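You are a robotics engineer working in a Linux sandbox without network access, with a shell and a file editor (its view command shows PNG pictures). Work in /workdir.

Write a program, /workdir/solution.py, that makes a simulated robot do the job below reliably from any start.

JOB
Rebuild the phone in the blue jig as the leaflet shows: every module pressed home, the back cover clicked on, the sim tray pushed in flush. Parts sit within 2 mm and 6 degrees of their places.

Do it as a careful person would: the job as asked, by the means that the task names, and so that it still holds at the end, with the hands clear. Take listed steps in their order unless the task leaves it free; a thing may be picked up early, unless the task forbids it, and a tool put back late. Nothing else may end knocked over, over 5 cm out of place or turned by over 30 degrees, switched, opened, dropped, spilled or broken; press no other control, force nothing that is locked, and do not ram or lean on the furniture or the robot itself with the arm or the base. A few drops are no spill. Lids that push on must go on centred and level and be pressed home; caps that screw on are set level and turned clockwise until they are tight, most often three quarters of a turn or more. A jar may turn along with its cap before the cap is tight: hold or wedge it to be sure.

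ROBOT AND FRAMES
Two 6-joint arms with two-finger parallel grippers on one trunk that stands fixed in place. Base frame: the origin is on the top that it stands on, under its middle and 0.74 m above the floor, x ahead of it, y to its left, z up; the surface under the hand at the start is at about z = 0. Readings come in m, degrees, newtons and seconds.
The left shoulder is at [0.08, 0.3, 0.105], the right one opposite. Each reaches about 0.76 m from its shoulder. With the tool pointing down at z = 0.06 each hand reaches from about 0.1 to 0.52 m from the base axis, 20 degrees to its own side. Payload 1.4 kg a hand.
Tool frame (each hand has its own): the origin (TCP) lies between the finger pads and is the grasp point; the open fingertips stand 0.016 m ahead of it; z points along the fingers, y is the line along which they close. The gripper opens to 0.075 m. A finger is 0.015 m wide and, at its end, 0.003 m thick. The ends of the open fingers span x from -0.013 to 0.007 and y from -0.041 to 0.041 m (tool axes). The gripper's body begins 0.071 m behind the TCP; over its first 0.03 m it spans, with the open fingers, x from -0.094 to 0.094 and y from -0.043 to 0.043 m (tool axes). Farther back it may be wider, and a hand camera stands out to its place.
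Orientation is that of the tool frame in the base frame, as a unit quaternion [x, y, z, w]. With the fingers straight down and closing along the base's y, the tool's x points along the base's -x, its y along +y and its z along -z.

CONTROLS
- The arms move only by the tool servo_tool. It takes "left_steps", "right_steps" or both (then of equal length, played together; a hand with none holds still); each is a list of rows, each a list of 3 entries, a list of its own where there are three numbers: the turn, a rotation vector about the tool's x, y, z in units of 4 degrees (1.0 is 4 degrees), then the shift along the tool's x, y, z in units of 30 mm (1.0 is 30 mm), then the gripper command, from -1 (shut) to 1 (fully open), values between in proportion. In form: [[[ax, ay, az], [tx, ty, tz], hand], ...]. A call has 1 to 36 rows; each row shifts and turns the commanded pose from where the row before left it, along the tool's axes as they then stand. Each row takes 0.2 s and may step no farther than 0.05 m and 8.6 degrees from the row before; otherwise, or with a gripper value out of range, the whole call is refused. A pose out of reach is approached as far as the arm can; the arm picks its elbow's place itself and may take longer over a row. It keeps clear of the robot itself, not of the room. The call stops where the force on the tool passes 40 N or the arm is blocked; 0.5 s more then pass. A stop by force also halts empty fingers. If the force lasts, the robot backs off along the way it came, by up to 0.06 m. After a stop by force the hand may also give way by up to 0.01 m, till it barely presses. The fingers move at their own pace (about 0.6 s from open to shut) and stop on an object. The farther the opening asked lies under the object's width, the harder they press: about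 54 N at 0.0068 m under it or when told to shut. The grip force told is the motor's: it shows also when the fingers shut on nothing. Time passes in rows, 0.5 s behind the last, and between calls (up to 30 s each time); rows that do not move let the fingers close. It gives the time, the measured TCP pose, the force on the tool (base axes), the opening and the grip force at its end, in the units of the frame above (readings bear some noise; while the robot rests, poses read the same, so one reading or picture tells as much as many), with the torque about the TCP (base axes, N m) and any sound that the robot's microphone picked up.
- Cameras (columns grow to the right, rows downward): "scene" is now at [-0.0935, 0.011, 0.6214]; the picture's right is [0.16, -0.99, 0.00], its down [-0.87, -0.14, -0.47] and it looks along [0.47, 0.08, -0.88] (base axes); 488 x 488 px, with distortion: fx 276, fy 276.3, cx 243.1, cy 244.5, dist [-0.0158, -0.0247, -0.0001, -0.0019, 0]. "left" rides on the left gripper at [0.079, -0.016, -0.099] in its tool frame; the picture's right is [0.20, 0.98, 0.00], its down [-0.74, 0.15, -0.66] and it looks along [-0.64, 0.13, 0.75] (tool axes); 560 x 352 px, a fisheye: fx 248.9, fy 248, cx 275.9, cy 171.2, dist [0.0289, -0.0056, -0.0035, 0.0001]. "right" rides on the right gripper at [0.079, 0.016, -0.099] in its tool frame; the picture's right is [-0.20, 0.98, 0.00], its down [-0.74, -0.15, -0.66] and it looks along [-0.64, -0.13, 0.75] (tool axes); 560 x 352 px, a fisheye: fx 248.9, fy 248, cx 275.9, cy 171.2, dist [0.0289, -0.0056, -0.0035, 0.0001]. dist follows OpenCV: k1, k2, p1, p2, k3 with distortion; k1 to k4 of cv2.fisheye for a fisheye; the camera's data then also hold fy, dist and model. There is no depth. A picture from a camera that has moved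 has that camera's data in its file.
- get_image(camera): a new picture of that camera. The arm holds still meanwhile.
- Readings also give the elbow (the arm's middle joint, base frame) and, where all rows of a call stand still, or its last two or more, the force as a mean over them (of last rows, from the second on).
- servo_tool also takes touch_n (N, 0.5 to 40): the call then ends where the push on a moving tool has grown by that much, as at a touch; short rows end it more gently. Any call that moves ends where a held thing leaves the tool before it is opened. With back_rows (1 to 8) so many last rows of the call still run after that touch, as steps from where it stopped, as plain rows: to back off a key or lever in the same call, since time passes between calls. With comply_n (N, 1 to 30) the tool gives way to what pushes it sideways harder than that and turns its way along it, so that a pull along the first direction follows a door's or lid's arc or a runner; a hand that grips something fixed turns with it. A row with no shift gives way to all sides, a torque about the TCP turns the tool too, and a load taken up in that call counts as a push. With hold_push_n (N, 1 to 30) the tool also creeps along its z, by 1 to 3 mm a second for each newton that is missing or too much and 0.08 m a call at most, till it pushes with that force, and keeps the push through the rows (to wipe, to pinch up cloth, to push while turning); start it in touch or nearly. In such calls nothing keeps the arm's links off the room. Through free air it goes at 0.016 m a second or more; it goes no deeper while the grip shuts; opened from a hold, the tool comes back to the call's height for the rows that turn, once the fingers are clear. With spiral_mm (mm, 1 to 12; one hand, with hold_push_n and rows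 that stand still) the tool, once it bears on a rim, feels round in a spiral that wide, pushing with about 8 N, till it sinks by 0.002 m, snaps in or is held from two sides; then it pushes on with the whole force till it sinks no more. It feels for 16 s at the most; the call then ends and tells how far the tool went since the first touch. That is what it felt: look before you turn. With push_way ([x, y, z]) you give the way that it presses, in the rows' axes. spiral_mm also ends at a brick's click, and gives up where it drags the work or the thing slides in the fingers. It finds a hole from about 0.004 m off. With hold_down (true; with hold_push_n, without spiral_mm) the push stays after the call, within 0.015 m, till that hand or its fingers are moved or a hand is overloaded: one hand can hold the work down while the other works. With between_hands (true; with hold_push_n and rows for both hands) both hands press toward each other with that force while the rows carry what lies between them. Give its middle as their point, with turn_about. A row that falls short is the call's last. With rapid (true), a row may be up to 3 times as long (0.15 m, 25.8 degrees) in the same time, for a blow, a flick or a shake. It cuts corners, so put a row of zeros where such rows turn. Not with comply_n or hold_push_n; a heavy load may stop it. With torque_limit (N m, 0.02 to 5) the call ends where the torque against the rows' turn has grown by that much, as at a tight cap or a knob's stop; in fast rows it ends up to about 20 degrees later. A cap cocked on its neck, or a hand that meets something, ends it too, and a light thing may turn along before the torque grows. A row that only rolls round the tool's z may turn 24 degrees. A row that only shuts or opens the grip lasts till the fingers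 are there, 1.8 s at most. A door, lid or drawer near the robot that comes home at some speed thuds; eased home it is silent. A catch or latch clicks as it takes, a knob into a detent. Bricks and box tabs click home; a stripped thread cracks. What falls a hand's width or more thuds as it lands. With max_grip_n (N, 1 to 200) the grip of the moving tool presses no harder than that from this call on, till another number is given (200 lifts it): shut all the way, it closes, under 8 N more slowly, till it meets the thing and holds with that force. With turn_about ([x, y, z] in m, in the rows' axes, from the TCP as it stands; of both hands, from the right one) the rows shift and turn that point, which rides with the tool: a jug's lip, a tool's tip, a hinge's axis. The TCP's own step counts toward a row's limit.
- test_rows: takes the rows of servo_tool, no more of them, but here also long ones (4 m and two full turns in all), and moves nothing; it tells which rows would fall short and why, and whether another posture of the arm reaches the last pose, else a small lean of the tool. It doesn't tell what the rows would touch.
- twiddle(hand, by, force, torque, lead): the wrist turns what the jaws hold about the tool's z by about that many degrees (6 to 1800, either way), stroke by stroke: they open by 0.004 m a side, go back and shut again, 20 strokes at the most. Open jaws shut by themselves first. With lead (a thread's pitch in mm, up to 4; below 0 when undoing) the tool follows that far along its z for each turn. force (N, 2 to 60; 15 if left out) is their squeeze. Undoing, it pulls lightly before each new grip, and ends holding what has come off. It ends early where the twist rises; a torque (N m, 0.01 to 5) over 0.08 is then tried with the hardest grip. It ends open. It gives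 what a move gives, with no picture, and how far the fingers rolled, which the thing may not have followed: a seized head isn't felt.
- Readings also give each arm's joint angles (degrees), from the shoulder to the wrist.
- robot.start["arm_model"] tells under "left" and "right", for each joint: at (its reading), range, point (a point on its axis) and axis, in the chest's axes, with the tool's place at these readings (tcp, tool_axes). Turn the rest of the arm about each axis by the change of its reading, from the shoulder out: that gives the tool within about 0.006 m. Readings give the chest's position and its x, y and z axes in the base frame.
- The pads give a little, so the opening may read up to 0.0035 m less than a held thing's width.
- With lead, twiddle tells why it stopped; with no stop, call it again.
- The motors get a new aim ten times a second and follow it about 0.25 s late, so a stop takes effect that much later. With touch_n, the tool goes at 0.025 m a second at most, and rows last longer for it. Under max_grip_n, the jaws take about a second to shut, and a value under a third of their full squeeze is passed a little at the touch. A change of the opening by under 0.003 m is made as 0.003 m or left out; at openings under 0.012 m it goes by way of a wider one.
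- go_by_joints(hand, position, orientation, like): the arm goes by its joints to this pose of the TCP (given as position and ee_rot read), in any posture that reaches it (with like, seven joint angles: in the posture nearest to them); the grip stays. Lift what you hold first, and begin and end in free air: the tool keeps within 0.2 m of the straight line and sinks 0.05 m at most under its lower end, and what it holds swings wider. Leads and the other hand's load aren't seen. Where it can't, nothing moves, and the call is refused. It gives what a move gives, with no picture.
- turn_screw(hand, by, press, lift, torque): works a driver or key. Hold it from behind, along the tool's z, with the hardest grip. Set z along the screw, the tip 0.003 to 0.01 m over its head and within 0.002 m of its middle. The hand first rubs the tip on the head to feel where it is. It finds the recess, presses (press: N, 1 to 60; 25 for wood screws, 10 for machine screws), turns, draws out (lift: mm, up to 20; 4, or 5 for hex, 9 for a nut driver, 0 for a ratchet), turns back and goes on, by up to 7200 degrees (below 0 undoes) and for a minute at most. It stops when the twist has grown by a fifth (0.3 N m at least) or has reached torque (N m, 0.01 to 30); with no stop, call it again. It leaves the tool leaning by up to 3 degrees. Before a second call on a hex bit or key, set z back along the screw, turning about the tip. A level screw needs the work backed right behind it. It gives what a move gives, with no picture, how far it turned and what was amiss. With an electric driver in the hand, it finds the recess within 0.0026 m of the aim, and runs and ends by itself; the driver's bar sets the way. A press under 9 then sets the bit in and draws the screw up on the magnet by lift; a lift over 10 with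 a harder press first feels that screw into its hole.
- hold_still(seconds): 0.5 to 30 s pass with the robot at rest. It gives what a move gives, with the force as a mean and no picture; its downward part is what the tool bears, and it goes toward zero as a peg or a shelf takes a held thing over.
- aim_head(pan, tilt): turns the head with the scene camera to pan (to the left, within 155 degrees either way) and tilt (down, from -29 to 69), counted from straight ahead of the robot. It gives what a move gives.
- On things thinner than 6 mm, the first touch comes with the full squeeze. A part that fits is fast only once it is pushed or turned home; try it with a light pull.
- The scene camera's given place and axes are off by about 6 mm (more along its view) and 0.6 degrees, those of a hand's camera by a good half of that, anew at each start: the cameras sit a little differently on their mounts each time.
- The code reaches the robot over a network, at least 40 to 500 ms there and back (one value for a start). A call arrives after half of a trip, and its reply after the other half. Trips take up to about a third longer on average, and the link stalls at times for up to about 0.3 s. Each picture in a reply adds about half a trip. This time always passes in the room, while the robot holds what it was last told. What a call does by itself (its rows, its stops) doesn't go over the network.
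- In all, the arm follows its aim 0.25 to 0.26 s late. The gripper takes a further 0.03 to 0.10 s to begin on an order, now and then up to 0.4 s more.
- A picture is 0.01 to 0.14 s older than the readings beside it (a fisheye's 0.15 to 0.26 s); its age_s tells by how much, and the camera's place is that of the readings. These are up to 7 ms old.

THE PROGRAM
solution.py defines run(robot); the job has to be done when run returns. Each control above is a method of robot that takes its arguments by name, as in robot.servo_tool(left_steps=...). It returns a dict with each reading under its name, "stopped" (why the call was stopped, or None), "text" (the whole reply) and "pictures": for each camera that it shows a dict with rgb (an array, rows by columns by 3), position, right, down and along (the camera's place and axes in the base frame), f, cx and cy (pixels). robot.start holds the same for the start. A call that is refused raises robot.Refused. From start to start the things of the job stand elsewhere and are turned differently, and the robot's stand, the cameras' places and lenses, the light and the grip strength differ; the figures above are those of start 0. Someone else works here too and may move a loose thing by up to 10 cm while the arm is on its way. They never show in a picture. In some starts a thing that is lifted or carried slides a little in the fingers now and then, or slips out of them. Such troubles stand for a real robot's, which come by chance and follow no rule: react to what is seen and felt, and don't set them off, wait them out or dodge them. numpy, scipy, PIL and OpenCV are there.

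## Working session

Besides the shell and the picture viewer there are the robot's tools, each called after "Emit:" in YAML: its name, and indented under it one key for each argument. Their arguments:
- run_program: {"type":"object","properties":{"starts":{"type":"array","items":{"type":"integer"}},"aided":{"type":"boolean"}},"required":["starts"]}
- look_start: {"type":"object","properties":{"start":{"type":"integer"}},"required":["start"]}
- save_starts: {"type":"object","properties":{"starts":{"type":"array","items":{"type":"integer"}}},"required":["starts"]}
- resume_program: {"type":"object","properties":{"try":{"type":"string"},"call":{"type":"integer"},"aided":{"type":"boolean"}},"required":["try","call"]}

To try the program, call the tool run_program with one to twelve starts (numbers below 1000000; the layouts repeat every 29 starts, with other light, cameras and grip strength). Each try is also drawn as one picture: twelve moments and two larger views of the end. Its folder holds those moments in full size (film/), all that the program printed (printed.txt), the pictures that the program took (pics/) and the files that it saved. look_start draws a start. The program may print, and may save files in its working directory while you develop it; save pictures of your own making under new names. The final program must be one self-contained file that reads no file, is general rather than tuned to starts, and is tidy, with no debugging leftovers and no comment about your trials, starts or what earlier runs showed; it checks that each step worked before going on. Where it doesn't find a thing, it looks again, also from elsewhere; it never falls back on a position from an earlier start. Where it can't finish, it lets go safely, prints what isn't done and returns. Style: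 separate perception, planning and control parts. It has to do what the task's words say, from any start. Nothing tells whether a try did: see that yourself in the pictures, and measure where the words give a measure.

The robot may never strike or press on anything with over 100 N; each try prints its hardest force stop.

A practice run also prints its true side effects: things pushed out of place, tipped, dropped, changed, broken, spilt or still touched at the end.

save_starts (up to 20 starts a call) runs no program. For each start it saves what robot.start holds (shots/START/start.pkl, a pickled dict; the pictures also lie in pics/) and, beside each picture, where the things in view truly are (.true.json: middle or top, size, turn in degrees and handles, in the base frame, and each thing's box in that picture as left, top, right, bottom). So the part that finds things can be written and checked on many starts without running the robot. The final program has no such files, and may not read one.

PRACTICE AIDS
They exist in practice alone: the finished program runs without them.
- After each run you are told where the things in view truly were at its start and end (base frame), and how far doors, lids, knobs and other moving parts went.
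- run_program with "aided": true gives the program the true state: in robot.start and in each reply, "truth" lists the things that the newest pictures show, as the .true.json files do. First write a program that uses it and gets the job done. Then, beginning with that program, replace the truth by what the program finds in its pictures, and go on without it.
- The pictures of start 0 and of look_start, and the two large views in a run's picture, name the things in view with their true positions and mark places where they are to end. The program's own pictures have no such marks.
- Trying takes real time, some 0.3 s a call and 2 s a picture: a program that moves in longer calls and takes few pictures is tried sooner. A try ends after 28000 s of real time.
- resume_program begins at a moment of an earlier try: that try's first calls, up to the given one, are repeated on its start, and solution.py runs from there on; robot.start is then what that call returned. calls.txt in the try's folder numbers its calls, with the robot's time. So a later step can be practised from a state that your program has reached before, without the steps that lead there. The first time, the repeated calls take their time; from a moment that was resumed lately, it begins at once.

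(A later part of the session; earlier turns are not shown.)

```bash
cd /workdir && ls && wc -l src/* && cat src/a_geometry.py src/b_models.py
```

```text
build.sh
dev
pics
runs
shots
solution.py
src
start0
  138 src/a_geometry.py
  161 src/b_models.py
  334 src/c_vision.py
   50 src/d_search.py
  143 src/e_estimate.py
  298 src/f_scene.py
  136 src/g_plan.py
  153 src/h_control.py
  387 src/i_job.py
 1800 total
from collections import Counter
from dataclasses import dataclass, replace
from itertools import islice, product

import cv2
import numpy as np
import scipy.sparse as sparse
from scipy.optimize import least_squares
from scipy.spatial import ConvexHull
from scipy.spatial.transform import Rotation


# ----------------------------------------------------------------------------
# Geometry. Lengths are in mm, angles in degrees, poses are 4 x 4 matrices.
# ----------------------------------------------------------------------------

def pose(shift=(0, 0, 0), turn=(0, 0, 0)):
    """Pose from a shift and a rotation vector."""
    result = np.eye(4)
    result[:3, :3] = Rotation.from_rotvec(turn, degrees=True).as_matrix()
    result[:3, 3] = shift
    return result


def flat_pose(x, y, z=0.0, yaw=0.0):
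    return pose((x, y, z), (0, 0, yaw))


def hand_pose(point, yaw, pitch=0.0):
    """Fingers down at a point. At yaw 0 they close along y and the camera looks toward +x;
    a positive pitch leans the fingers the way the camera looks."""
    return flat_pose(*point, yaw) @ pose(turn=(0, 180 - pitch, 0))


def inverse(frame):
    result = np.eye(4)
    result[:3, :3] = frame[:3, :3].T
    result[:3, 3] = -frame[:3, :3].T @ frame[:3, 3]
    return result


def carry(frame, points):
    return np.asarray(points, float) @ frame[:3, :3].T + frame[:3, 3]


def turn_of(frame):
    return Rotation.from_matrix(frame[..., :3, :3]).as_rotvec(degrees=True)


def twist_of(frame):
    """Shift and rotation vector of a pose, as six numbers."""
    return np.r_[frame[:3, 3], turn_of(frame)]


def yaw_of(frame):
    return np.degrees(np.arctan2(frame[1, 0] - frame[0, 1], frame[0, 0] + frame[1, 1]))


def tilt_of(frame):
    return np.degrees(np.arccos(np.clip(frame[2, 2], -1, 1)))


def raised(frame, height):
    return pose((0, 0, height)) @ frame


def at_height(frame, height):
    return raised(frame, height - frame[2, 3])


def wrap(angle, period=360.0):
    return (angle + period / 2) % period - period / 2


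class Solid:
    """A convex piece of a model: the hull of some points, in one colour.
    With a `floor` colour it is a hollow in the pieces listed before it."""

    def __init__(self, points, colour, floor=None):
        points = np.asarray(points, float)
        planes = ConvexHull(points).equations
        planes = planes[np.unique(planes.round(5) + 0.0, axis=0, return_index=True)[1]]
        self.points, self.colour, self.floor = points, colour, floor
        self.normals, self.offsets = planes[:, :3], -planes[:, 3]
        low, high = points.min(0), points.max(0)
        steps = [np.linspace(a, b, 2 + int((b - a) / 20)) for a, b in zip(low, high)]
        self.cage = np.stack(np.meshgrid(*steps), -1).reshape(-1, 3)


def prism(outline, z0, z1, colour):
    return Solid([(x, y, z) for x, y in outline for z in (z0, z1)], colour)


def rounded(size_x, size_y, radius, steps=4):
    """Outline of a rectangle with round corners, counter-clockwise."""
    outline = []
    for quarter, (sx, sy) in enumerate([(1, 1), (-1, 1), (-1, -1), (1, -1)]):
        for angle in np.radians(90 * quarter + np.linspace(0, 90, steps if radius else 1)):
            outline.append((sx * (size_x / 2 - radius) + radius * np.cos(angle),
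                            sy * (size_y / 2 - radius) + radius * np.sin(angle)))
    return np.array(outline)


def box(x, y, size_x, size_y, z0, z1, colour, radius=0.0):
    return prism(rounded(size_x, size_y, radius) + (x, y), z0, z1, colour)


def span(x0, x1, y0, y1, z0, z1, colour):
    return box((x0 + x1) / 2, (y0 + y1) / 2, abs(x1 - x0), abs(y1 - y0), z0, z1, colour)


def disc(x, y, diameter, z0, z1, colour):
    angles = np.radians(np.arange(0, 360, 22.5))
    radius = 1.013 * diameter / 2
    return prism(np.c_[x + radius * np.cos(angles), y + radius * np.sin(angles)], z0, z1, colour)


def ring(outer, inner, z0, z1, colour):
    """The wall between two outlines with equally many points."""
    return [prism([outer[i - 1], outer[i], inner[i], inner[i - 1]], z0, z1, colour)
            for i in range(len(outer))]


def moved(solids, frame):
    return [Solid(carry(frame, solid.points), solid.colour, solid.floor) for solid in solids]


def surface(solids, places):
    """Height of the solids' top over level places."""
    heights = np.zeros(len(places))
    for solid in solids:
        near = np.flatnonzero(((places > solid.cage[0, :2]) & (places < solid.cage[-1, :2])).all(1))
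        gaps, slopes = solid.offsets - places[near] @ solid.normals[:, :2].T, solid.normals[:, 2]
        levels = gaps / np.where(abs(slopes) < 1e-6, 1e-6, slopes)
        top, bottom = levels[:, slopes > -1e-6].min(1), levels[:, slopes <= -1e-6].max(1)
        changed = (top > bottom) & (top > heights[near])
        heights[near[changed]] = (top if solid.floor is None else np.minimum(bottom, heights[near]))[changed]
    return heights


# ----------------------------------------------------------------------------
# Models of the things. Each has its origin in the middle of its underside and,
# once built in, its axes along the jig's: y toward the phone's camera end.
# ----------------------------------------------------------------------------

COLOURS = {
    "table": (185, 150, 100), "finger": (62, 60, 58), "blue": (55, 125, 215), "pad": (62, 62, 62),
    "screw": (205, 205, 205), "case": (165, 165, 165), "deck": (150, 152, 156), "rib": (62, 62, 64),
    "slot": (15, 15, 15), "pink": (200, 155, 170), "post": (170, 130, 140), "green": (40, 125, 70),
    "navy": (70, 95, 170), "chip": (65, 65, 68), "die": (100, 100, 108), "gold": (220, 175, 60),
    "steel": (200, 200, 202), "copper": (215, 125, 65), "white": (225, 225, 215), "black": (55, 55, 55),
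    "red": (190, 55, 50), "glass": (50, 52, 65), "yellow": (240, 200, 60), "orange": (230, 140, 40),
    "teal": (65, 165, 160), "print": (130, 130, 130),
}

POST_TOP = 14.0
DECK = 28.0
RIM = 30.0
POCKETS = [  # middle, size and floor
    (-5.5, -12.3, 43.5, 47.9, 25.4), (0, -57.1, 54.2, 12.1, 25.4), (-14, -43.7, 26.3, 12.7, 25.4),
    (6.4, -43.7, 12.7, 12.7, 25.5), (18.6, 55.1, 14.7, 14.4, 24.6), (1.9, 55.1, 13.4, 13.3, 25.1),
    (-16.6, 55, 18.2, 11.2, 25.2)]


def jig_solids():
    solids = [box(0, 0, 83.5, 180.2, 0, 5.7, "blue"), box(0, 0, 51.9, 144.5, 5.7, 22, "pad")]
    for a in (1, -1):
        solids.append(span(-16, 16, 66.6 * a, 72.2 * a, 5.7, 26.9, "blue"))
        for b in (1, -1):
            solids += [disc(34.2 * a, 82.4 * b, 5.6, 5.7, 7.5, "screw"),
                       span(30.6 * a, 36.1 * a, 44.2 * b, 58.2 * b, 5.7, 26.9, "blue")]
    outer, inner = rounded(56.75, 128.75, 3.75, 3), rounded(55, 127, 2.85, 3)
    solids += [box(0, 0, 60, 132, 22.4, DECK - 0.07, "case", 5.4), prism(inner, 26, DECK, "deck")]
    for x, y, size_x, size_y, _ in POCKETS:
        low, high = rounded(size_x, size_y, 0) + (x, y), rounded(size_x + 2.15, size_y + 2.15, 0) + (x, y)
        solids.append(Solid([(*p, DECK - 0.7) for p in low] + [(*p, DECK + 0.02) for p in high], "rib", "deck"))
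    for x, y, size_x, size_y, floor in POCKETS:
        solids.append(Solid(box(x, y, size_x, size_y, floor, DECK - 0.68, "rib").points, "rib", "deck"))
    solids += ring(outer, inner, 25, RIM, "rib")
    solids += [box(0, y, 55.2, 1.24, 27, 29.05, "rib") for y in (46.35, 12.2)]
    return solids + [span(-30.03, -29, 20.7, 37.5, 25.2, 27.15, "slot")]


def finger_solids(opening, margin=0.0):
    """Both fingers in the tip's axes: the tool's, moved to the middle of the fingertips' edge."""
    sections = [(-0.8, -6, 6, -0.14, 2.7), (-27.3, -30.7, 5.7, 0.83, 7.66), (-67.7, -56.7, 6, 3.3, 24.4)]
    corners = [[(x, 0.5065 * opening + y, z + margin) for x in (back - margin, front + margin)
                for y in (inner - margin, outer + margin)] for z, back, front, inner, outer in sections]
    return [Solid(np.array(lower + upper) * (1, side, 1), "finger")
            for side in (1, -1) for lower, upper in zip(corners, corners[1:])]


TIP_IN_TOOL = pose((-0.8, 0, 16.5))
TIP_LENGTH = 12.0
WIDEST = 75.0
PALM = [span(-30, 9, -80, 80, -96, -62, "finger")]


@dataclass(eq=False)
class Part:
    """`grips` are ways to hold it, best first: the axis across which the fingers close, the place
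    of the fingertips' middle, and the width there. `post` is its stand's place and size on its
    rest. It looks the same after a turn by `symmetry`, and its underside is `hollow` so deep."""
    name: str
    solids: list
    rest: str
    post: tuple
    seat: tuple
    grips: list
    snaps: bool = True
    symmetry: float = 360.0
    hollow: float = 0.0

    def __post_init__(self):
        self.size = np.ptp(np.vstack([solid.points for solid in self.solids]), axis=0)
        self.top = self.height((0, 0))
        half = self.size[:2] / 2 - 0.6
        grid = np.stack(np.meshgrid(*[np.linspace(-end, end, 2 + int(end)) for end in half]), -1).reshape(-1, 2)
        grid = grid[surface(self.solids, grid) > 0]
        self.sole = np.c_[grid, self.hollow * (abs(grid) < half - 0.1).all(1)]

    def height(self, place):
        return surface(self.solids, np.array([place[:2]], float))[0]


def both_ways(size_x, size_y, z):
    return [("y", (0, 0, z), size_y), ("x", (0, 0, z), size_x)]


def camera_solids(side, barrel, glass, colour):
    return [box(0, 0, side, side, 0, 5.1, "steel"), disc(0, 0, barrel, 1, 7.8, colour), disc(0, 0, glass, 1, 7.9, "glass")]


PORT_BOARD = Part(
    "port board",
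    [box(0, 0, 53.7, 11.5, 0, 1.35, "navy"), box(22.3, 2.2, 7.6, 6.3, 0.5, 2.3, "gold"),
     box(11, 0, 6, 7.9, 0.5, 4.3, "chip"), box(0, -1.5, 8.4, 7.4, 0.5, 4.2, "steel"),
     box(-17.1, 0, 11.9, 7.9, 0.5, 4.3, "chip")],
    "module rest", (-45.1, -42.1, 34.6, 7.6, 14), (0, -57.1, 25.4),
    [("y", (0, 0, -1.4), 11.5), ("y", (-17.1, 0, 1.4), 7.9), ("y", (13, 0, 1.4), 7.9)])
MAIN_BOARD = Part(
    "main board",
    [box(0, 0, 53.7, 32.1, 0, 1.6, "green"), box(-10, 0, 23, 19, 1, 3.65, "chip"), box(-10, 0, 12.1, 12.2, 1, 3.75, "die"),
     box(15, 8, 13.8, 9.9, 1, 3.55, "chip"), box(22.3, -11.2, 6.6, 6, 1, 1.9, "gold")],
    "board rest", (-45, 30, 39.5, 20.5, 14.3), (0, 29.3, DECK), both_ways(53.7, 32, -1.2) + [("y", (-10, 0, 1.6), 19)])
RADIO_SHIELD = Part(
    "radio shield",
    [box(0, 0, 16.8, 12.9, 0, 2.8, "copper", 1.5)] + [box(x, 0, 1.1, 1.1, 1, 2.83, "black") for x in (-4, 4)],
    "board rest", (60.1, -40.1, 10.4, 7.4, 16), (15, 37.3, 29.5), both_ways(17, 13, 0), symmetry=180, hollow=2)
SHIELD_PLATE = Part(
    "shield plate",
    [box(0, 0, 26.1, 22.1, 0, 3, "steel", 1.5)] +
    [box(x, y, 1.1, 1.1, 1, 3.03, "black") for x in (-8, 0, 8) for y in (-6, 6)],
    "board rest", (-55, -28.2, 17.2, 14.5, 16), (-10, 29.3, 29.5), both_ways(26, 22, 0), symmetry=180, hollow=2)
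EARPIECE = Part(
    "earpiece", [box(0, 0, 17.1, 9.9, 0, 6, "white", 0.8), box(0, 0, 12.8, 4.8, 1, 6.05, "chip")],
    "board rest", (60.2, -2.1, 11.4, 7.2, 14), (-16.6, 55, 25.2), both_ways(17, 10, 3), snaps=False, symmetry=180)
SMALL_CAMERA = Part(
    "small camera", camera_solids(11.5, 10.1, 5.75, "red"),
    "board rest", (60.2, 36, 7.7, 7.9, 14), (1.9, 55.1, 25.1), both_ways(11.5, 11.5, 2.3), symmetry=90)
LARGE_CAMERA = Part(
    "large camera", camera_solids(12.5, 10.9, 6.7, "black"),
    "board rest", (18, 36, 8.6, 8.3, 14), (18.6, 55.1, 24.6), both_ways(12.5, 12.5, 2.3), symmetry=90)
MOTOR = Part(
    "vibration motor", [disc(0, 0, 11.3, 0, 5.7, "gold"), disc(0, 0, 7, 1, 5.8, "chip")],
    "module rest", (14.1, -2, 7.6, 7.5, 14), (6.4, -43.7, 25.5), both_ways(11.3, 11.3, 2.7), snaps=False, symmetry=0.1)
LOUDSPEAKER = Part(
    "loudspeaker", [box(0, 0, 25.7, 11.9, 0, 6.4, "black", 1), box(0, 0, 18.3, 8.3, 1, 6.5, "steel")],
    "module rest", (14.1, -42.1, 17.8, 7.7, 14), (-14, -43.7, 25.4), both_ways(25.7, 12, 3.2), symmetry=180)
BATTERY = Part(
    "battery", [span(-21.25, 21.25, -23.6, 17.4, 0, 6, "chip"), span(-21.25, 21.25, 17.4, 23.6, 0, 6, "yellow")],
    "module rest", (-46.1, 24.2, 28, 33, 14), (-5.5, -12.3, 25.4), both_ways(42.5, 47, 2.8)[::-1], snaps=False)
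LINK_STRIP = Part(
    "link strip",
    [box(0, 0, 8.4, 76, 0, 2.25, "orange")] + [box(0, y, 7.9, 7.7, 2.25, 4.6, "steel") for y in (-34.2, 34.2)],
    "module rest", (60.3, 4, 5.4, 47.4, 14), (22.3, -18, 28.1),
    [("x", (0, y, -0.5), 8.4) for y in (0, -18, 18, -32, 32)], symmetry=180)
BACK_COVER = Part(
    "back cover",
    [box(0, 0, 59.5, 132, 0, 7.6, "teal", 5.7), box(10.6, 54.7, 33.8, 18.2, 1, 7.7, "black", 4.7),
     disc(18.9, 54.7, 12.1, 1, 7.8, "steel"), disc(2.5, 54.7, 10.8, 1, 7.8, "steel"),
     disc(18.9, 54.7, 9.4, 1, 7.85, "glass"), disc(2.5, 54.7, 8.35, 1, 7.85, "glass")],
    None, None, (0, 0, DECK), [("x", (0, y, 2.5), 60) for y in (0, -25, 25)], hollow=5)
SIM_TRAY = Part(
    "sim tray",
    [span(-12.6, 15.1, -8.05, 8.05, 0, 1.45, "steel"), span(-15.1, -12.6, -8, 8, 0, 1.75, "teal"),
     span(-8, 7.8, -5.5, 5.5, 0.5, 1.55, "white"), span(-2.8, 6.3, -3.85, 3.85, 0.5, 1.6, "gold")],
    "board rest", (2, -28.2, 19.8, 11.5, 14), (-15, 29.1, 25.1), [("y", (-10, 0, -3.2), 16)], snaps=False)

LEAFLET_ORDER = [PORT_BOARD, MAIN_BOARD, RADIO_SHIELD, SHIELD_PLATE, EARPIECE, SMALL_CAMERA, LARGE_CAMERA,
                 MOTOR, LOUDSPEAKER, BATTERY, LINK_STRIP, BACK_COVER, SIM_TRAY]


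def rest_solids(name):
    return [box(0, 0, 170, 120, 0, 6, "pink")] + [
        box(*part.post[:4], 6, part.post[4], "post") for part in LEAFLET_ORDER if part.rest == name]


FIXTURES = {"jig": jig_solids(), "board rest": rest_solids("board rest"), "module rest": rest_solids("module rest")}
```

```bash
cd /workdir && cat src/c_vision.py src/d_search.py
```

```text
# ----------------------------------------------------------------------------
# Perception: cameras, drawing of models, and fitting them to pictures.
# ----------------------------------------------------------------------------

class Lens:
    """Projection of one camera, with a table of rays, several to a pixel."""

    FINE = 2

    def __init__(self, picture):
        self.focal = np.array([picture["f"], picture["fy"]], float)
        self.centre = np.array([picture["cx"], picture["cy"]], float)
        self.dist = np.array(picture["dist"], float)
        self.fisheye = picture["model"] == "fisheye"
        self.height, self.width = picture["rgb"].shape[:2]
        n = self.FINE
        row, column = np.mgrid[:self.height * n, :self.width * n]
        fine = np.stack([column + (row % n + 0.5) / n, row + (n - 0.5 - column % n) / n], -1) / n - 0.5
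        self.fine_rays = np.ascontiguousarray(np.moveaxis(self.rays(fine), -1, 0), np.float32)
        self.pixel_rays = self.rays(np.stack(np.mgrid[:self.height, :self.width][::-1], -1))
        self.usable = self.pixel_rays[..., 2] > np.cos(np.radians(60))

    def _bend(self, flat):
        """Distorted image coordinates of ideal ones."""
        r2 = (flat ** 2).sum(-1, keepdims=True)
        if self.fisheye:
            return flat * (1 + r2 * np.polyval(self.dist[::-1], r2))
        k1, k2, p1, p2, k3 = self.dist
        x, y = flat[..., :1], flat[..., 1:]
        skew = np.concatenate([2 * p1 * x * y + p2 * (r2 + 2 * x * x),
                               2 * p2 * x * y + p1 * (r2 + 2 * y * y)], -1)
        return flat * (1 + r2 * np.polyval([k3, k2, k1], r2)) + skew

    def project(self, points):
        """Pixels of points given in the camera's axes."""
        if self.fisheye:
            off_axis = np.maximum(np.linalg.norm(points[..., :2], axis=-1, keepdims=True), 1e-9)
            flat = points[..., :2] / off_axis * np.minimum(np.arctan2(off_axis, points[..., 2:]), 1.6)
        else:
            flat = np.clip(points[..., :2] / np.maximum(points[..., 2:], 1e-3), -1.1, 1.1)
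        return self._bend(flat) * self.focal + self.centre

    def rays(self, pixels):
        """Unit directions of pixels, in the camera's axes."""
        bent = (np.asarray(pixels, float) - self.centre) / self.focal
        flat = bent.copy()
        for _ in range(6):
            flat += bent - self._bend(flat)
        size = np.maximum(np.linalg.norm(flat, axis=-1, keepdims=True), 1e-9)
        angle = size if self.fisheye else np.arctan(size)
        return np.concatenate([flat / size * np.sin(angle), np.cos(angle)], -1)


@dataclass
class Body:
    """A model in a camera's view. `freedom` is how far it may be off (shift and
    turn in its own axes, about `pivot`); None holds it. A `mask` only hides."""
    solids: list
    pose: np.ndarray
    freedom: tuple = None
    pivot: tuple = (0, 0, 0)
    mask: bool = False
    covariance: np.ndarray = None
    match: float = 0.0
    evidence: float = 0.0
    pixels: int = 0


def window_of(lens, bodies, margin):
    """The part of the picture that holds these bodies, as a pair of slices."""
    pixels = np.vstack([lens.project(carry(body.pose, solid.cage))
                        for body in bodies for solid in body.solids])
    size = (lens.width, lens.height)
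    low = np.clip(pixels.min(0) - margin, 0, size).astype(int)
    high = np.clip(pixels.max(0) + margin + 1, 0, size).astype(int)
    return slice(low[1], high[1]), slice(low[0], high[0])


class Drawing:
    """Bodies ray-cast into a window. Faces of a body that have one colour and
    one direction form a patch; patch 0 is the background."""

    def __init__(self, lens, bodies, window):
        n = lens.FINE
        rows, columns = window
        rays = lens.fine_rays[:, rows.start * n:rows.stop * n, columns.start * n:columns.stop * n]
        self.shape = rows.stop - rows.start, columns.stop - columns.start
        self.fine = n
        self.nearness = np.zeros(rays.shape[1:], np.float32)
        self.patch = np.zeros(rays.shape[1:], np.int32)
        patches = {(-1, "table", 0, 0, 1): 0}
        corner = np.array([columns.start, rows.start])
        for index, body in enumerate(bodies):
            eye = inverse(body.pose)[:3, 3]
            cages = lens.project(carry(body.pose, np.vstack([solid.cage for solid in body.solids])))
            starts = np.cumsum([0] + [len(solid.cage) for solid in body.solids[:-1]])
            lows = np.maximum((np.minimum.reduceat(cages, starts) - corner - 1) * n, 0).astype(int)
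            highs = np.maximum((np.maximum.reduceat(cages, starts) - corner + 2) * n, 0).astype(int)
            for solid, low, high in zip(body.solids, lows, highs):
                area = slice(low[1], high[1]), slice(low[0], high[0])
                gap = solid.offsets - solid.normals @ eye
                front = gap < 0
                if self.patch[area].size == 0 or not front.any():
                    continue
                slopes = solid.normals @ body.pose[:3, :3].T / np.where(abs(gap) < 1e-6, 1e-6, gap)[:, None]
                local = rays[(slice(None),) + area]
                entries = np.tensordot(slopes[front].astype(np.float32), local, 1)
                exits = np.tensordot(slopes[~front].astype(np.float32), local, 1)
                enter, leave, present = entries.min(0), exits.max(0), self.nearness[area]
                if solid.floor is None:
                    hit = enter > np.maximum(leave, present)
                    normals, face, depth = solid.normals[front], entries[:, hit].argmin(0), enter
                else:
                    hit = (enter > present) & (leave < present)
                    normals, face, depth = -solid.normals[~front], exits[:, hit].argmax(0), leave
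                keys = [(index, solid.floor if solid.floor and normal[2] > 0.99 else solid.colour,
                         *np.round(normal * 1.2).astype(int).tolist()) for normal in normals]
                present[hit] = depth[hit]
                self.patch[area][hit] = np.array([patches.setdefault(key, len(patches)) for key in keys])[face]
        self.keys = list(patches)
        self.owner = np.array([key[0] for key in patches])
        self.colours = np.array([np.multiply(COLOURS[key[1]], 1.0 if key[4] > 0 else 0.6) for key in patches])

    def coarse(self, fine_map):
        return cv2.resize(fine_map.astype(np.float32), self.shape[::-1], interpolation=cv2.INTER_AREA)

    def paint(self, colours=None):
        return self.coarse((self.colours if colours is None else colours).astype(np.float32)[self.patch])

    def share(self, indices):
        """How much of each pixel shows one of these bodies."""
        return self.coarse(np.isin(self.owner, indices)[self.patch])

    def cover(self):
        """Sparse matrix: how much of each pixel shows each patch."""
        height, width = self.shape
        n = self.fine
        patches = self.patch.reshape(height, n, width, n).transpose(0, 2, 1, 3).ravel()
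        matrix = sparse.csr_matrix((np.full(patches.size, 1 / n ** 2), patches,
                                    np.arange(0, patches.size + 1, n * n)), (height * width, len(self.owner)))
        matrix.sum_duplicates()
        return matrix

    def foremost(self, reach):
        """Nearness and body of the nearest surface within reach of each pixel."""
        nearness = self.nearness[::self.fine, ::self.fine]
        owner = self.owner[self.patch[::self.fine, ::self.fine]]
        code = np.floor(nearness * 1e7) * 16 + owner + 1
        code = cv2.dilate(code, np.ones((2 * reach + 1,) * 2, np.uint8))
        return code // 16 / 1e7, (code % 16).astype(int) - 1


def soften(image, sigma):
    return cv2.GaussianBlur(image, (0, 0), sigma, borderType=cv2.BORDER_REPLICATE)


def grow(mask, reach):
    return cv2.dilate(mask.astype(np.uint8), np.ones((2 * reach + 1,) * 2, np.uint8)) > 0


def image_flow(lens, body, points):
    """Pixels that points of a body move per mm of its shift and degree of its turn."""
    pivot = body.pose @ pose(body.pivot)
    axes, lever = pivot[:3, :3].T, points - pivot[:3, 3]
    motions = [np.broadcast_to(axis, points.shape) for axis in axes]
    motions += [np.radians(np.cross(axis, lever)) for axis in axes]
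    here = lens.project(points)
    return np.stack([(lens.project(points + 0.01 * motion) - here) / 0.01 for motion in motions], -1)


def visible_area(lens, drawing, bodies, window, reach):
    hidden = drawing.share([i for i, body in enumerate(bodies) if body.mask]) > 0
    return lens.usable[window] & ~grow(hidden, reach)


def texture(image, scale, reach=3.0):
    """Local contrasts of brightness and hue, at a reduced size."""
    logarithm = np.log(image + 20)
    grey = logarithm.mean(-1, keepdims=True)
    mixed = (0.6 * grey + 1.6 * (logarithm - grey)).astype(np.float32)
    if scale > 1:
        height, width = mixed.shape[0] // scale, mixed.shape[1] // scale
        mixed = cv2.resize(mixed[:height * scale, :width * scale], (width, height), interpolation=cv2.INTER_AREA)
    return soften(mixed, 0.6) - soften(mixed, reach)


def align_body(lens, image, bodies, body, reach, scale):
    """Rough alignment from up to `reach` pixels off: small tiles of the drawing are
    matched all around their places, and the pose that suits most of them is taken."""
    half, radius = 5, int(np.ceil(reach / scale))
    window = window_of(lens, [body], (half + 2) * scale)
    window = tuple(slice(part.start // scale * scale, part.stop // scale * scale) for part in window)
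    if min(part.stop - part.start for part in window) < (2 * half + 2) * scale:
        return 0.0
    drawing = Drawing(lens, [other for other in bodies if not other.mask], window)
    index = [other is body for other in bodies if not other.mask].index(True)
    drawn = texture(drawing.paint(), scale)
    border = radius + half
    seen = cv2.copyMakeBorder(texture(image, scale), *[border] * 4, cv2.BORDER_CONSTANT)
    nearness, owner = (layer[scale // 2::scale, scale // 2::scale] for layer in drawing.foremost(2 * scale))
    clear = visible_area(lens, Drawing(lens, bodies, window), bodies, window, 3 * scale)
    strength = np.linalg.norm(np.stack(np.gradient(drawn, axis=(0, 1)), -1), axis=(2, 3))
    strength *= (owner == index) & clear[scale // 2::scale, scale // 2::scale]
    spots = np.argwhere(strength[half:-half, half:-half] > 0.04) + half
    if len(spots) < 12:
        return 0.0
    spots = spots[np.random.default_rng(0).permutation(len(spots))[:160]]
    origin = np.array([window[0].start, window[1].start]) // scale
    scores = []
    for row, column in spots:
        tile = drawn[row - half:row + half + 1, column - half:column + half + 1]
        top, left = origin + (row, column)
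        area = seen[top:top + 2 * border + 1, left:left + 2 * border + 1]
        power = cv2.boxFilter((area ** 2).sum(-1), -1, tile.shape[:2], normalize=False)[half:-half, half:-half]
        own = (tile ** 2).sum()
        scores.append(cv2.matchTemplate(area, tile, cv2.TM_CCORR) / np.sqrt(own * (power + 0.15 * own)))
    scores = np.array(scores).reshape(len(spots), -1)
    liking = np.exp(9 * (scores - 0.5)) + 0.3
    shifts = np.stack(np.mgrid[-radius:radius + 1, -radius:radius + 1][::-1], -1).reshape(-1, 2).astype(float)
    pixels = (spots + origin)[:, ::-1] * scale + (scale - 1) / 2
    flow = image_flow(lens, body, lens.rays(pixels) / nearness[tuple(spots.T)][:, None]) / scale
    stiffness = np.diag(1 / np.square(body.freedom))
    gain = np.linalg.solve(np.einsum("pia,pib->ab", flow, flow) / len(spots) + 0.02 * stiffness, flow.mean(0).T)
    votes = soften(np.log(liking).mean(0).reshape(2 * radius + 1, -1), 1.2).ravel()
    step = gain @ shifts[np.argmax(votes - 0.01 * np.einsum("si,ai,ab,bj,sj->s", shifts, gain, stiffness, gain, shifts))]
    for width in (4, 3, 3, 2, 2, 2, 1.4, 1.4, 1.4, 1, 1, 1, 1):
        apart = shifts - (flow @ step)[:, None]
        belief = liking * np.exp(-(apart ** 2).sum(-1) / (2 * width ** 2))
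        belief /= belief.sum(1, keepdims=True) + 1e-9
        mean = np.einsum("ps,psi->pi", belief, apart)
        scatter = (apart * belief[..., None]).transpose(0, 2, 1) @ apart - mean[:, :, None] * mean[:, None]
        values, vectors = np.linalg.eigh(np.eye(2) - scatter / width ** 2)
        firmness = vectors * values.clip(0.25, 1)[:, None] @ vectors.transpose(0, 2, 1)
        trust = 0.2 / width ** 2
        information = trust * np.einsum("pia,pij,pjb->ab", flow, firmness, flow) + stiffness
        step = step + np.linalg.solve(information, trust * np.einsum("pia,pi->a", flow, mean) - stiffness @ step)
    body.pose = body.pose @ pose(body.pivot) @ pose(step[:3], step[3:]) @ inverse(pose(body.pivot))
    return float((belief * scores).sum(1).mean())


class Comparison:
    """A drawing set against the picture. The patches' colours, a slowly changing
    light and the sharpness are fitted first, so that only the geometry is left to differ."""

    BLUR = 0.7
    LIGHT_REACH = 5.0
    COLOUR_TRUST = 0.6

    def __init__(self, lens, image, bodies, window):
        self.drawing = drawing = Drawing(lens, bodies, window)
        self.seen = image[window]
        prior = soften(drawing.paint(), self.BLUR)
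        seams = (cv2.morphologyEx(drawing.patch.astype(np.float32), cv2.MORPH_GRADIENT, np.ones((3, 3), np.uint8)) > 0)
        self.valid = visible_area(lens, drawing, bodies, window, 3) & grow(drawing.coarse(seams) > 0, 2)
        model = self._fit_colours(prior)
        self.slope = np.stack(np.gradient(model, axis=(1, 0)), -1)
        crispness = model - soften(model, 0.9)
        amount = ((self.seen - model) * crispness)[self.valid].sum() / ((crispness[self.valid] ** 2).sum() + 1)
        self.model = model + np.clip(amount, -1.0, 1.0) * crispness
        self.error = self.seen - self.model
        contrast = cv2.dilate(np.linalg.norm(self.slope, axis=(2, 3)), np.ones((3, 3), np.uint8))
        self.weight = self.valid / (50 + (0.2 * contrast) ** 2 + soften((self.error ** 2).sum(-1), 0.8))

    def _fit_colours(self, prior):
        drawing, used = self.drawing, self.valid.ravel()
        gain = (self.seen[self.valid].sum(0) + 1) / (prior[self.valid].sum(0) + 1)
        expected = drawing.colours * gain
        taps = cv2.getGaussianKernel(5, self.BLUR).ravel()
        height, width = drawing.shape
        down, across = (sparse.diags(taps, np.arange(-2, 3), (size, size)) for size in drawing.shape)
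        cover = (sparse.kron(down, sparse.eye(width), "csr")[used] @
                 (sparse.kron(sparse.eye(height), across, "csr") @ drawing.cover()))
        cover = sparse.diags(1 / np.asarray(cover.sum(1)).ravel()) @ cover
        normal = (cover.T @ cover).toarray() + self.COLOUR_TRUST * np.eye(len(expected))
        weight = self.valid[..., None].astype(np.float32)
        brightness = soften(self.seen * weight, self.LIGHT_REACH) + 0.5
        self.light = np.ones_like(prior)
        for _ in range(3):
            target = (self.seen / self.light)[self.valid]
            self.colours = np.linalg.solve(normal, cover.T @ target + self.COLOUR_TRUST * expected).clip(1)
            model = soften(drawing.paint(self.colours), self.BLUR)
            self.light = brightness / (soften(model * weight, self.LIGHT_REACH) + 0.5)
        return model * self.light


def fit_bodies(lens, image, bodies, rounds=4, focus=None):
    """Fine alignment: move the free bodies until their drawing agrees with the picture."""
    free = [(i, body, body.pose.copy()) for i, body in enumerate(bodies) if body.freedom is not None]
    for _ in range(rounds):
        window = window_of(lens, focus or [body for _, body, _ in free], 5)
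        if min(part.stop - part.start for part in window) < 8:
            return
        state = Comparison(lens, image, bodies, window)
        nearness, owner = state.drawing.foremost(3)
        seen_slope = np.stack(np.gradient(state.seen, axis=(1, 0)), -1)
        largest = 0.0
        for index, body, start in free:
            mine = (owner == index) & state.valid
            flow = image_flow(lens, body, lens.pixel_rays[window][mine] / nearness[mine, None])
            change = -(state.slope[mine] @ flow)
            weighted = change * state.weight[mine, None, None] / 4
            information = np.einsum("pca,pcb->ab", weighted, change)
            pull = np.einsum("pca,pc->a", weighted, state.error[mine])
            stiffness = 1 / np.square(body.freedom)
            pivot = body.pose @ pose(body.pivot)
            offset = twist_of(inverse(start @ pose(body.pivot)) @ pivot)
            covariance = np.linalg.inv(information + np.diag(stiffness))
            step = covariance @ (1.3 * pull - stiffness * offset)
            body.pose = pivot @ pose(step[:3], step[3:]) @ inverse(pose(body.pivot))
            body.covariance = covariance
            body.pixels = int(mine.sum())
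            body.match = float((seen_slope[mine] * state.slope[mine]).sum() /
                               (np.linalg.norm(seen_slope[mine]) * np.linalg.norm(state.slope[mine]) + 1e-9))
            largest = max(largest, np.sqrt(np.square(flow @ step).sum() / max(body.pixels, 1)))
        if largest < 0.04:
            return


def weigh_evidence(lens, image, bodies, body):
    """How much better the picture agrees with the models' own colours with this body than without."""
    window = window_of(lens, [body], 8)
    if min(part.stop - part.start for part in window) < 8:
        return 0.0
    drawings = [Drawing(lens, group, window) for group in (bodies, [other for other in bodies if other is not body])]
    area = grow(drawings[0].share([[other is body for other in bodies].index(True)]) > 0.5, 2)
    area &= visible_area(lens, drawings[0], bodies, window, 1)
    if area.sum() < 40:
        return 0.0
    seen, *drawn = (texture(picture, 1, 4.0)[area].ravel()
                    for picture in [image[window]] + [soften(drawing.paint(), 0.7) for drawing in drawings])
    present, absent = (seen @ one / (np.linalg.norm(seen) * np.linalg.norm(one) + 1e-9) for one in drawn)
    return float(present - max(absent, 0))


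def camera_pose(picture):
    """Where a picture says that its camera was."""
    result = np.eye(4)
    result[:3, :3] = Rotation.from_matrix(np.c_[picture["right"], picture["down"], picture["along"]]).as_matrix()
    result[:3, 3] = np.multiply(picture["position"], 1000)
    return result


def top_view(lens, image, camera, area, height, cell):
    """The picture laid onto a level plane: rows run along y, columns along x."""
    x, y = np.meshgrid(np.arange(area[0], area[1], cell), np.arange(area[2], area[3], cell))
    points = carry(inverse(camera), np.stack([x, y, np.full(x.shape, height)], -1))
    pixels = lens.project(points).astype(np.float32)
    inside = cv2.remap(lens.usable.astype(np.uint8), pixels, None, cv2.INTER_NEAREST) * (points[..., 2] > 0)
    return cv2.remap(image, pixels, None, cv2.INTER_LINEAR, borderMode=cv2.BORDER_REPLICATE), inside > 0, pixels


def top_drawing(solids, cell):
    """A model seen from straight above, in the layout of `top_view`, and where it has features."""
    radius = max(np.linalg.norm(solid.points[:, :2], axis=1).max() for solid in solids)
    half, distance = int(radius / cell) + 6, 5000.0
    lens = Lens({"f": distance / cell, "fy": distance / cell, "cx": half, "cy": half, "dist": np.zeros(5),
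                 "model": "plain", "rgb": np.empty((2 * half + 1, 2 * half + 1))})
    drawing = Drawing(lens, [Body(solids, pose((0, 0, distance), (180, 0, 0)))], (slice(0, 2 * half + 1),) * 2)
    return drawing.paint()[::-1], grow(drawing.share([0])[::-1] > 0, 3)


def propose_places(lens, image, camera, solids, area, height, cell, count):
    """Likeliest places (x, y, yaw) of a model lying level in an area, best first."""
    drawn, outline = top_drawing(solids, cell)
    half = len(drawn) // 2
    wider = np.add(area, np.multiply([-1, 1, -1, 1], half * cell))
    seen, inside, _ = top_view(lens, image, camera, wider, height, cell)
    seen, drawn = texture(seen, 1, 6.0) * inside[..., None], texture(drawn, 1, 6.0) * outline[..., None]
    energy, own = (seen ** 2).sum(-1), (drawn ** 2).sum()
    yaws = np.linspace(-180, 180, 4 * max(6, half // 2), endpoint=False)
    scores = []
    for yaw in yaws:
        turn = cv2.getRotationMatrix2D((half, half), -yaw, 1)
        tile, shape = (cv2.warpAffine(layer, turn, outline.shape) for layer in (drawn, outline.astype(np.float32)))
        power = cv2.matchTemplate(energy, shape, cv2.TM_CCORR).clip(0)
        scores.append(cv2.matchTemplate(seen, tile, cv2.TM_CCORR) / np.sqrt(own * (power + 0.2 * own)))
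    scores, places, near = np.array(scores), [], max(2, half // 4)
    for _ in range(count):
        turn, row, column = np.unravel_index(scores.argmax(), scores.shape)
        places.append((area[0] + column * cell, area[2] + row * cell, yaws[turn], scores.max()))
        scores[abs(wrap(yaws - yaws[turn])) < 50, max(row - near, 0):row + near, max(column - near, 0):column + near] = -1
    return places
```

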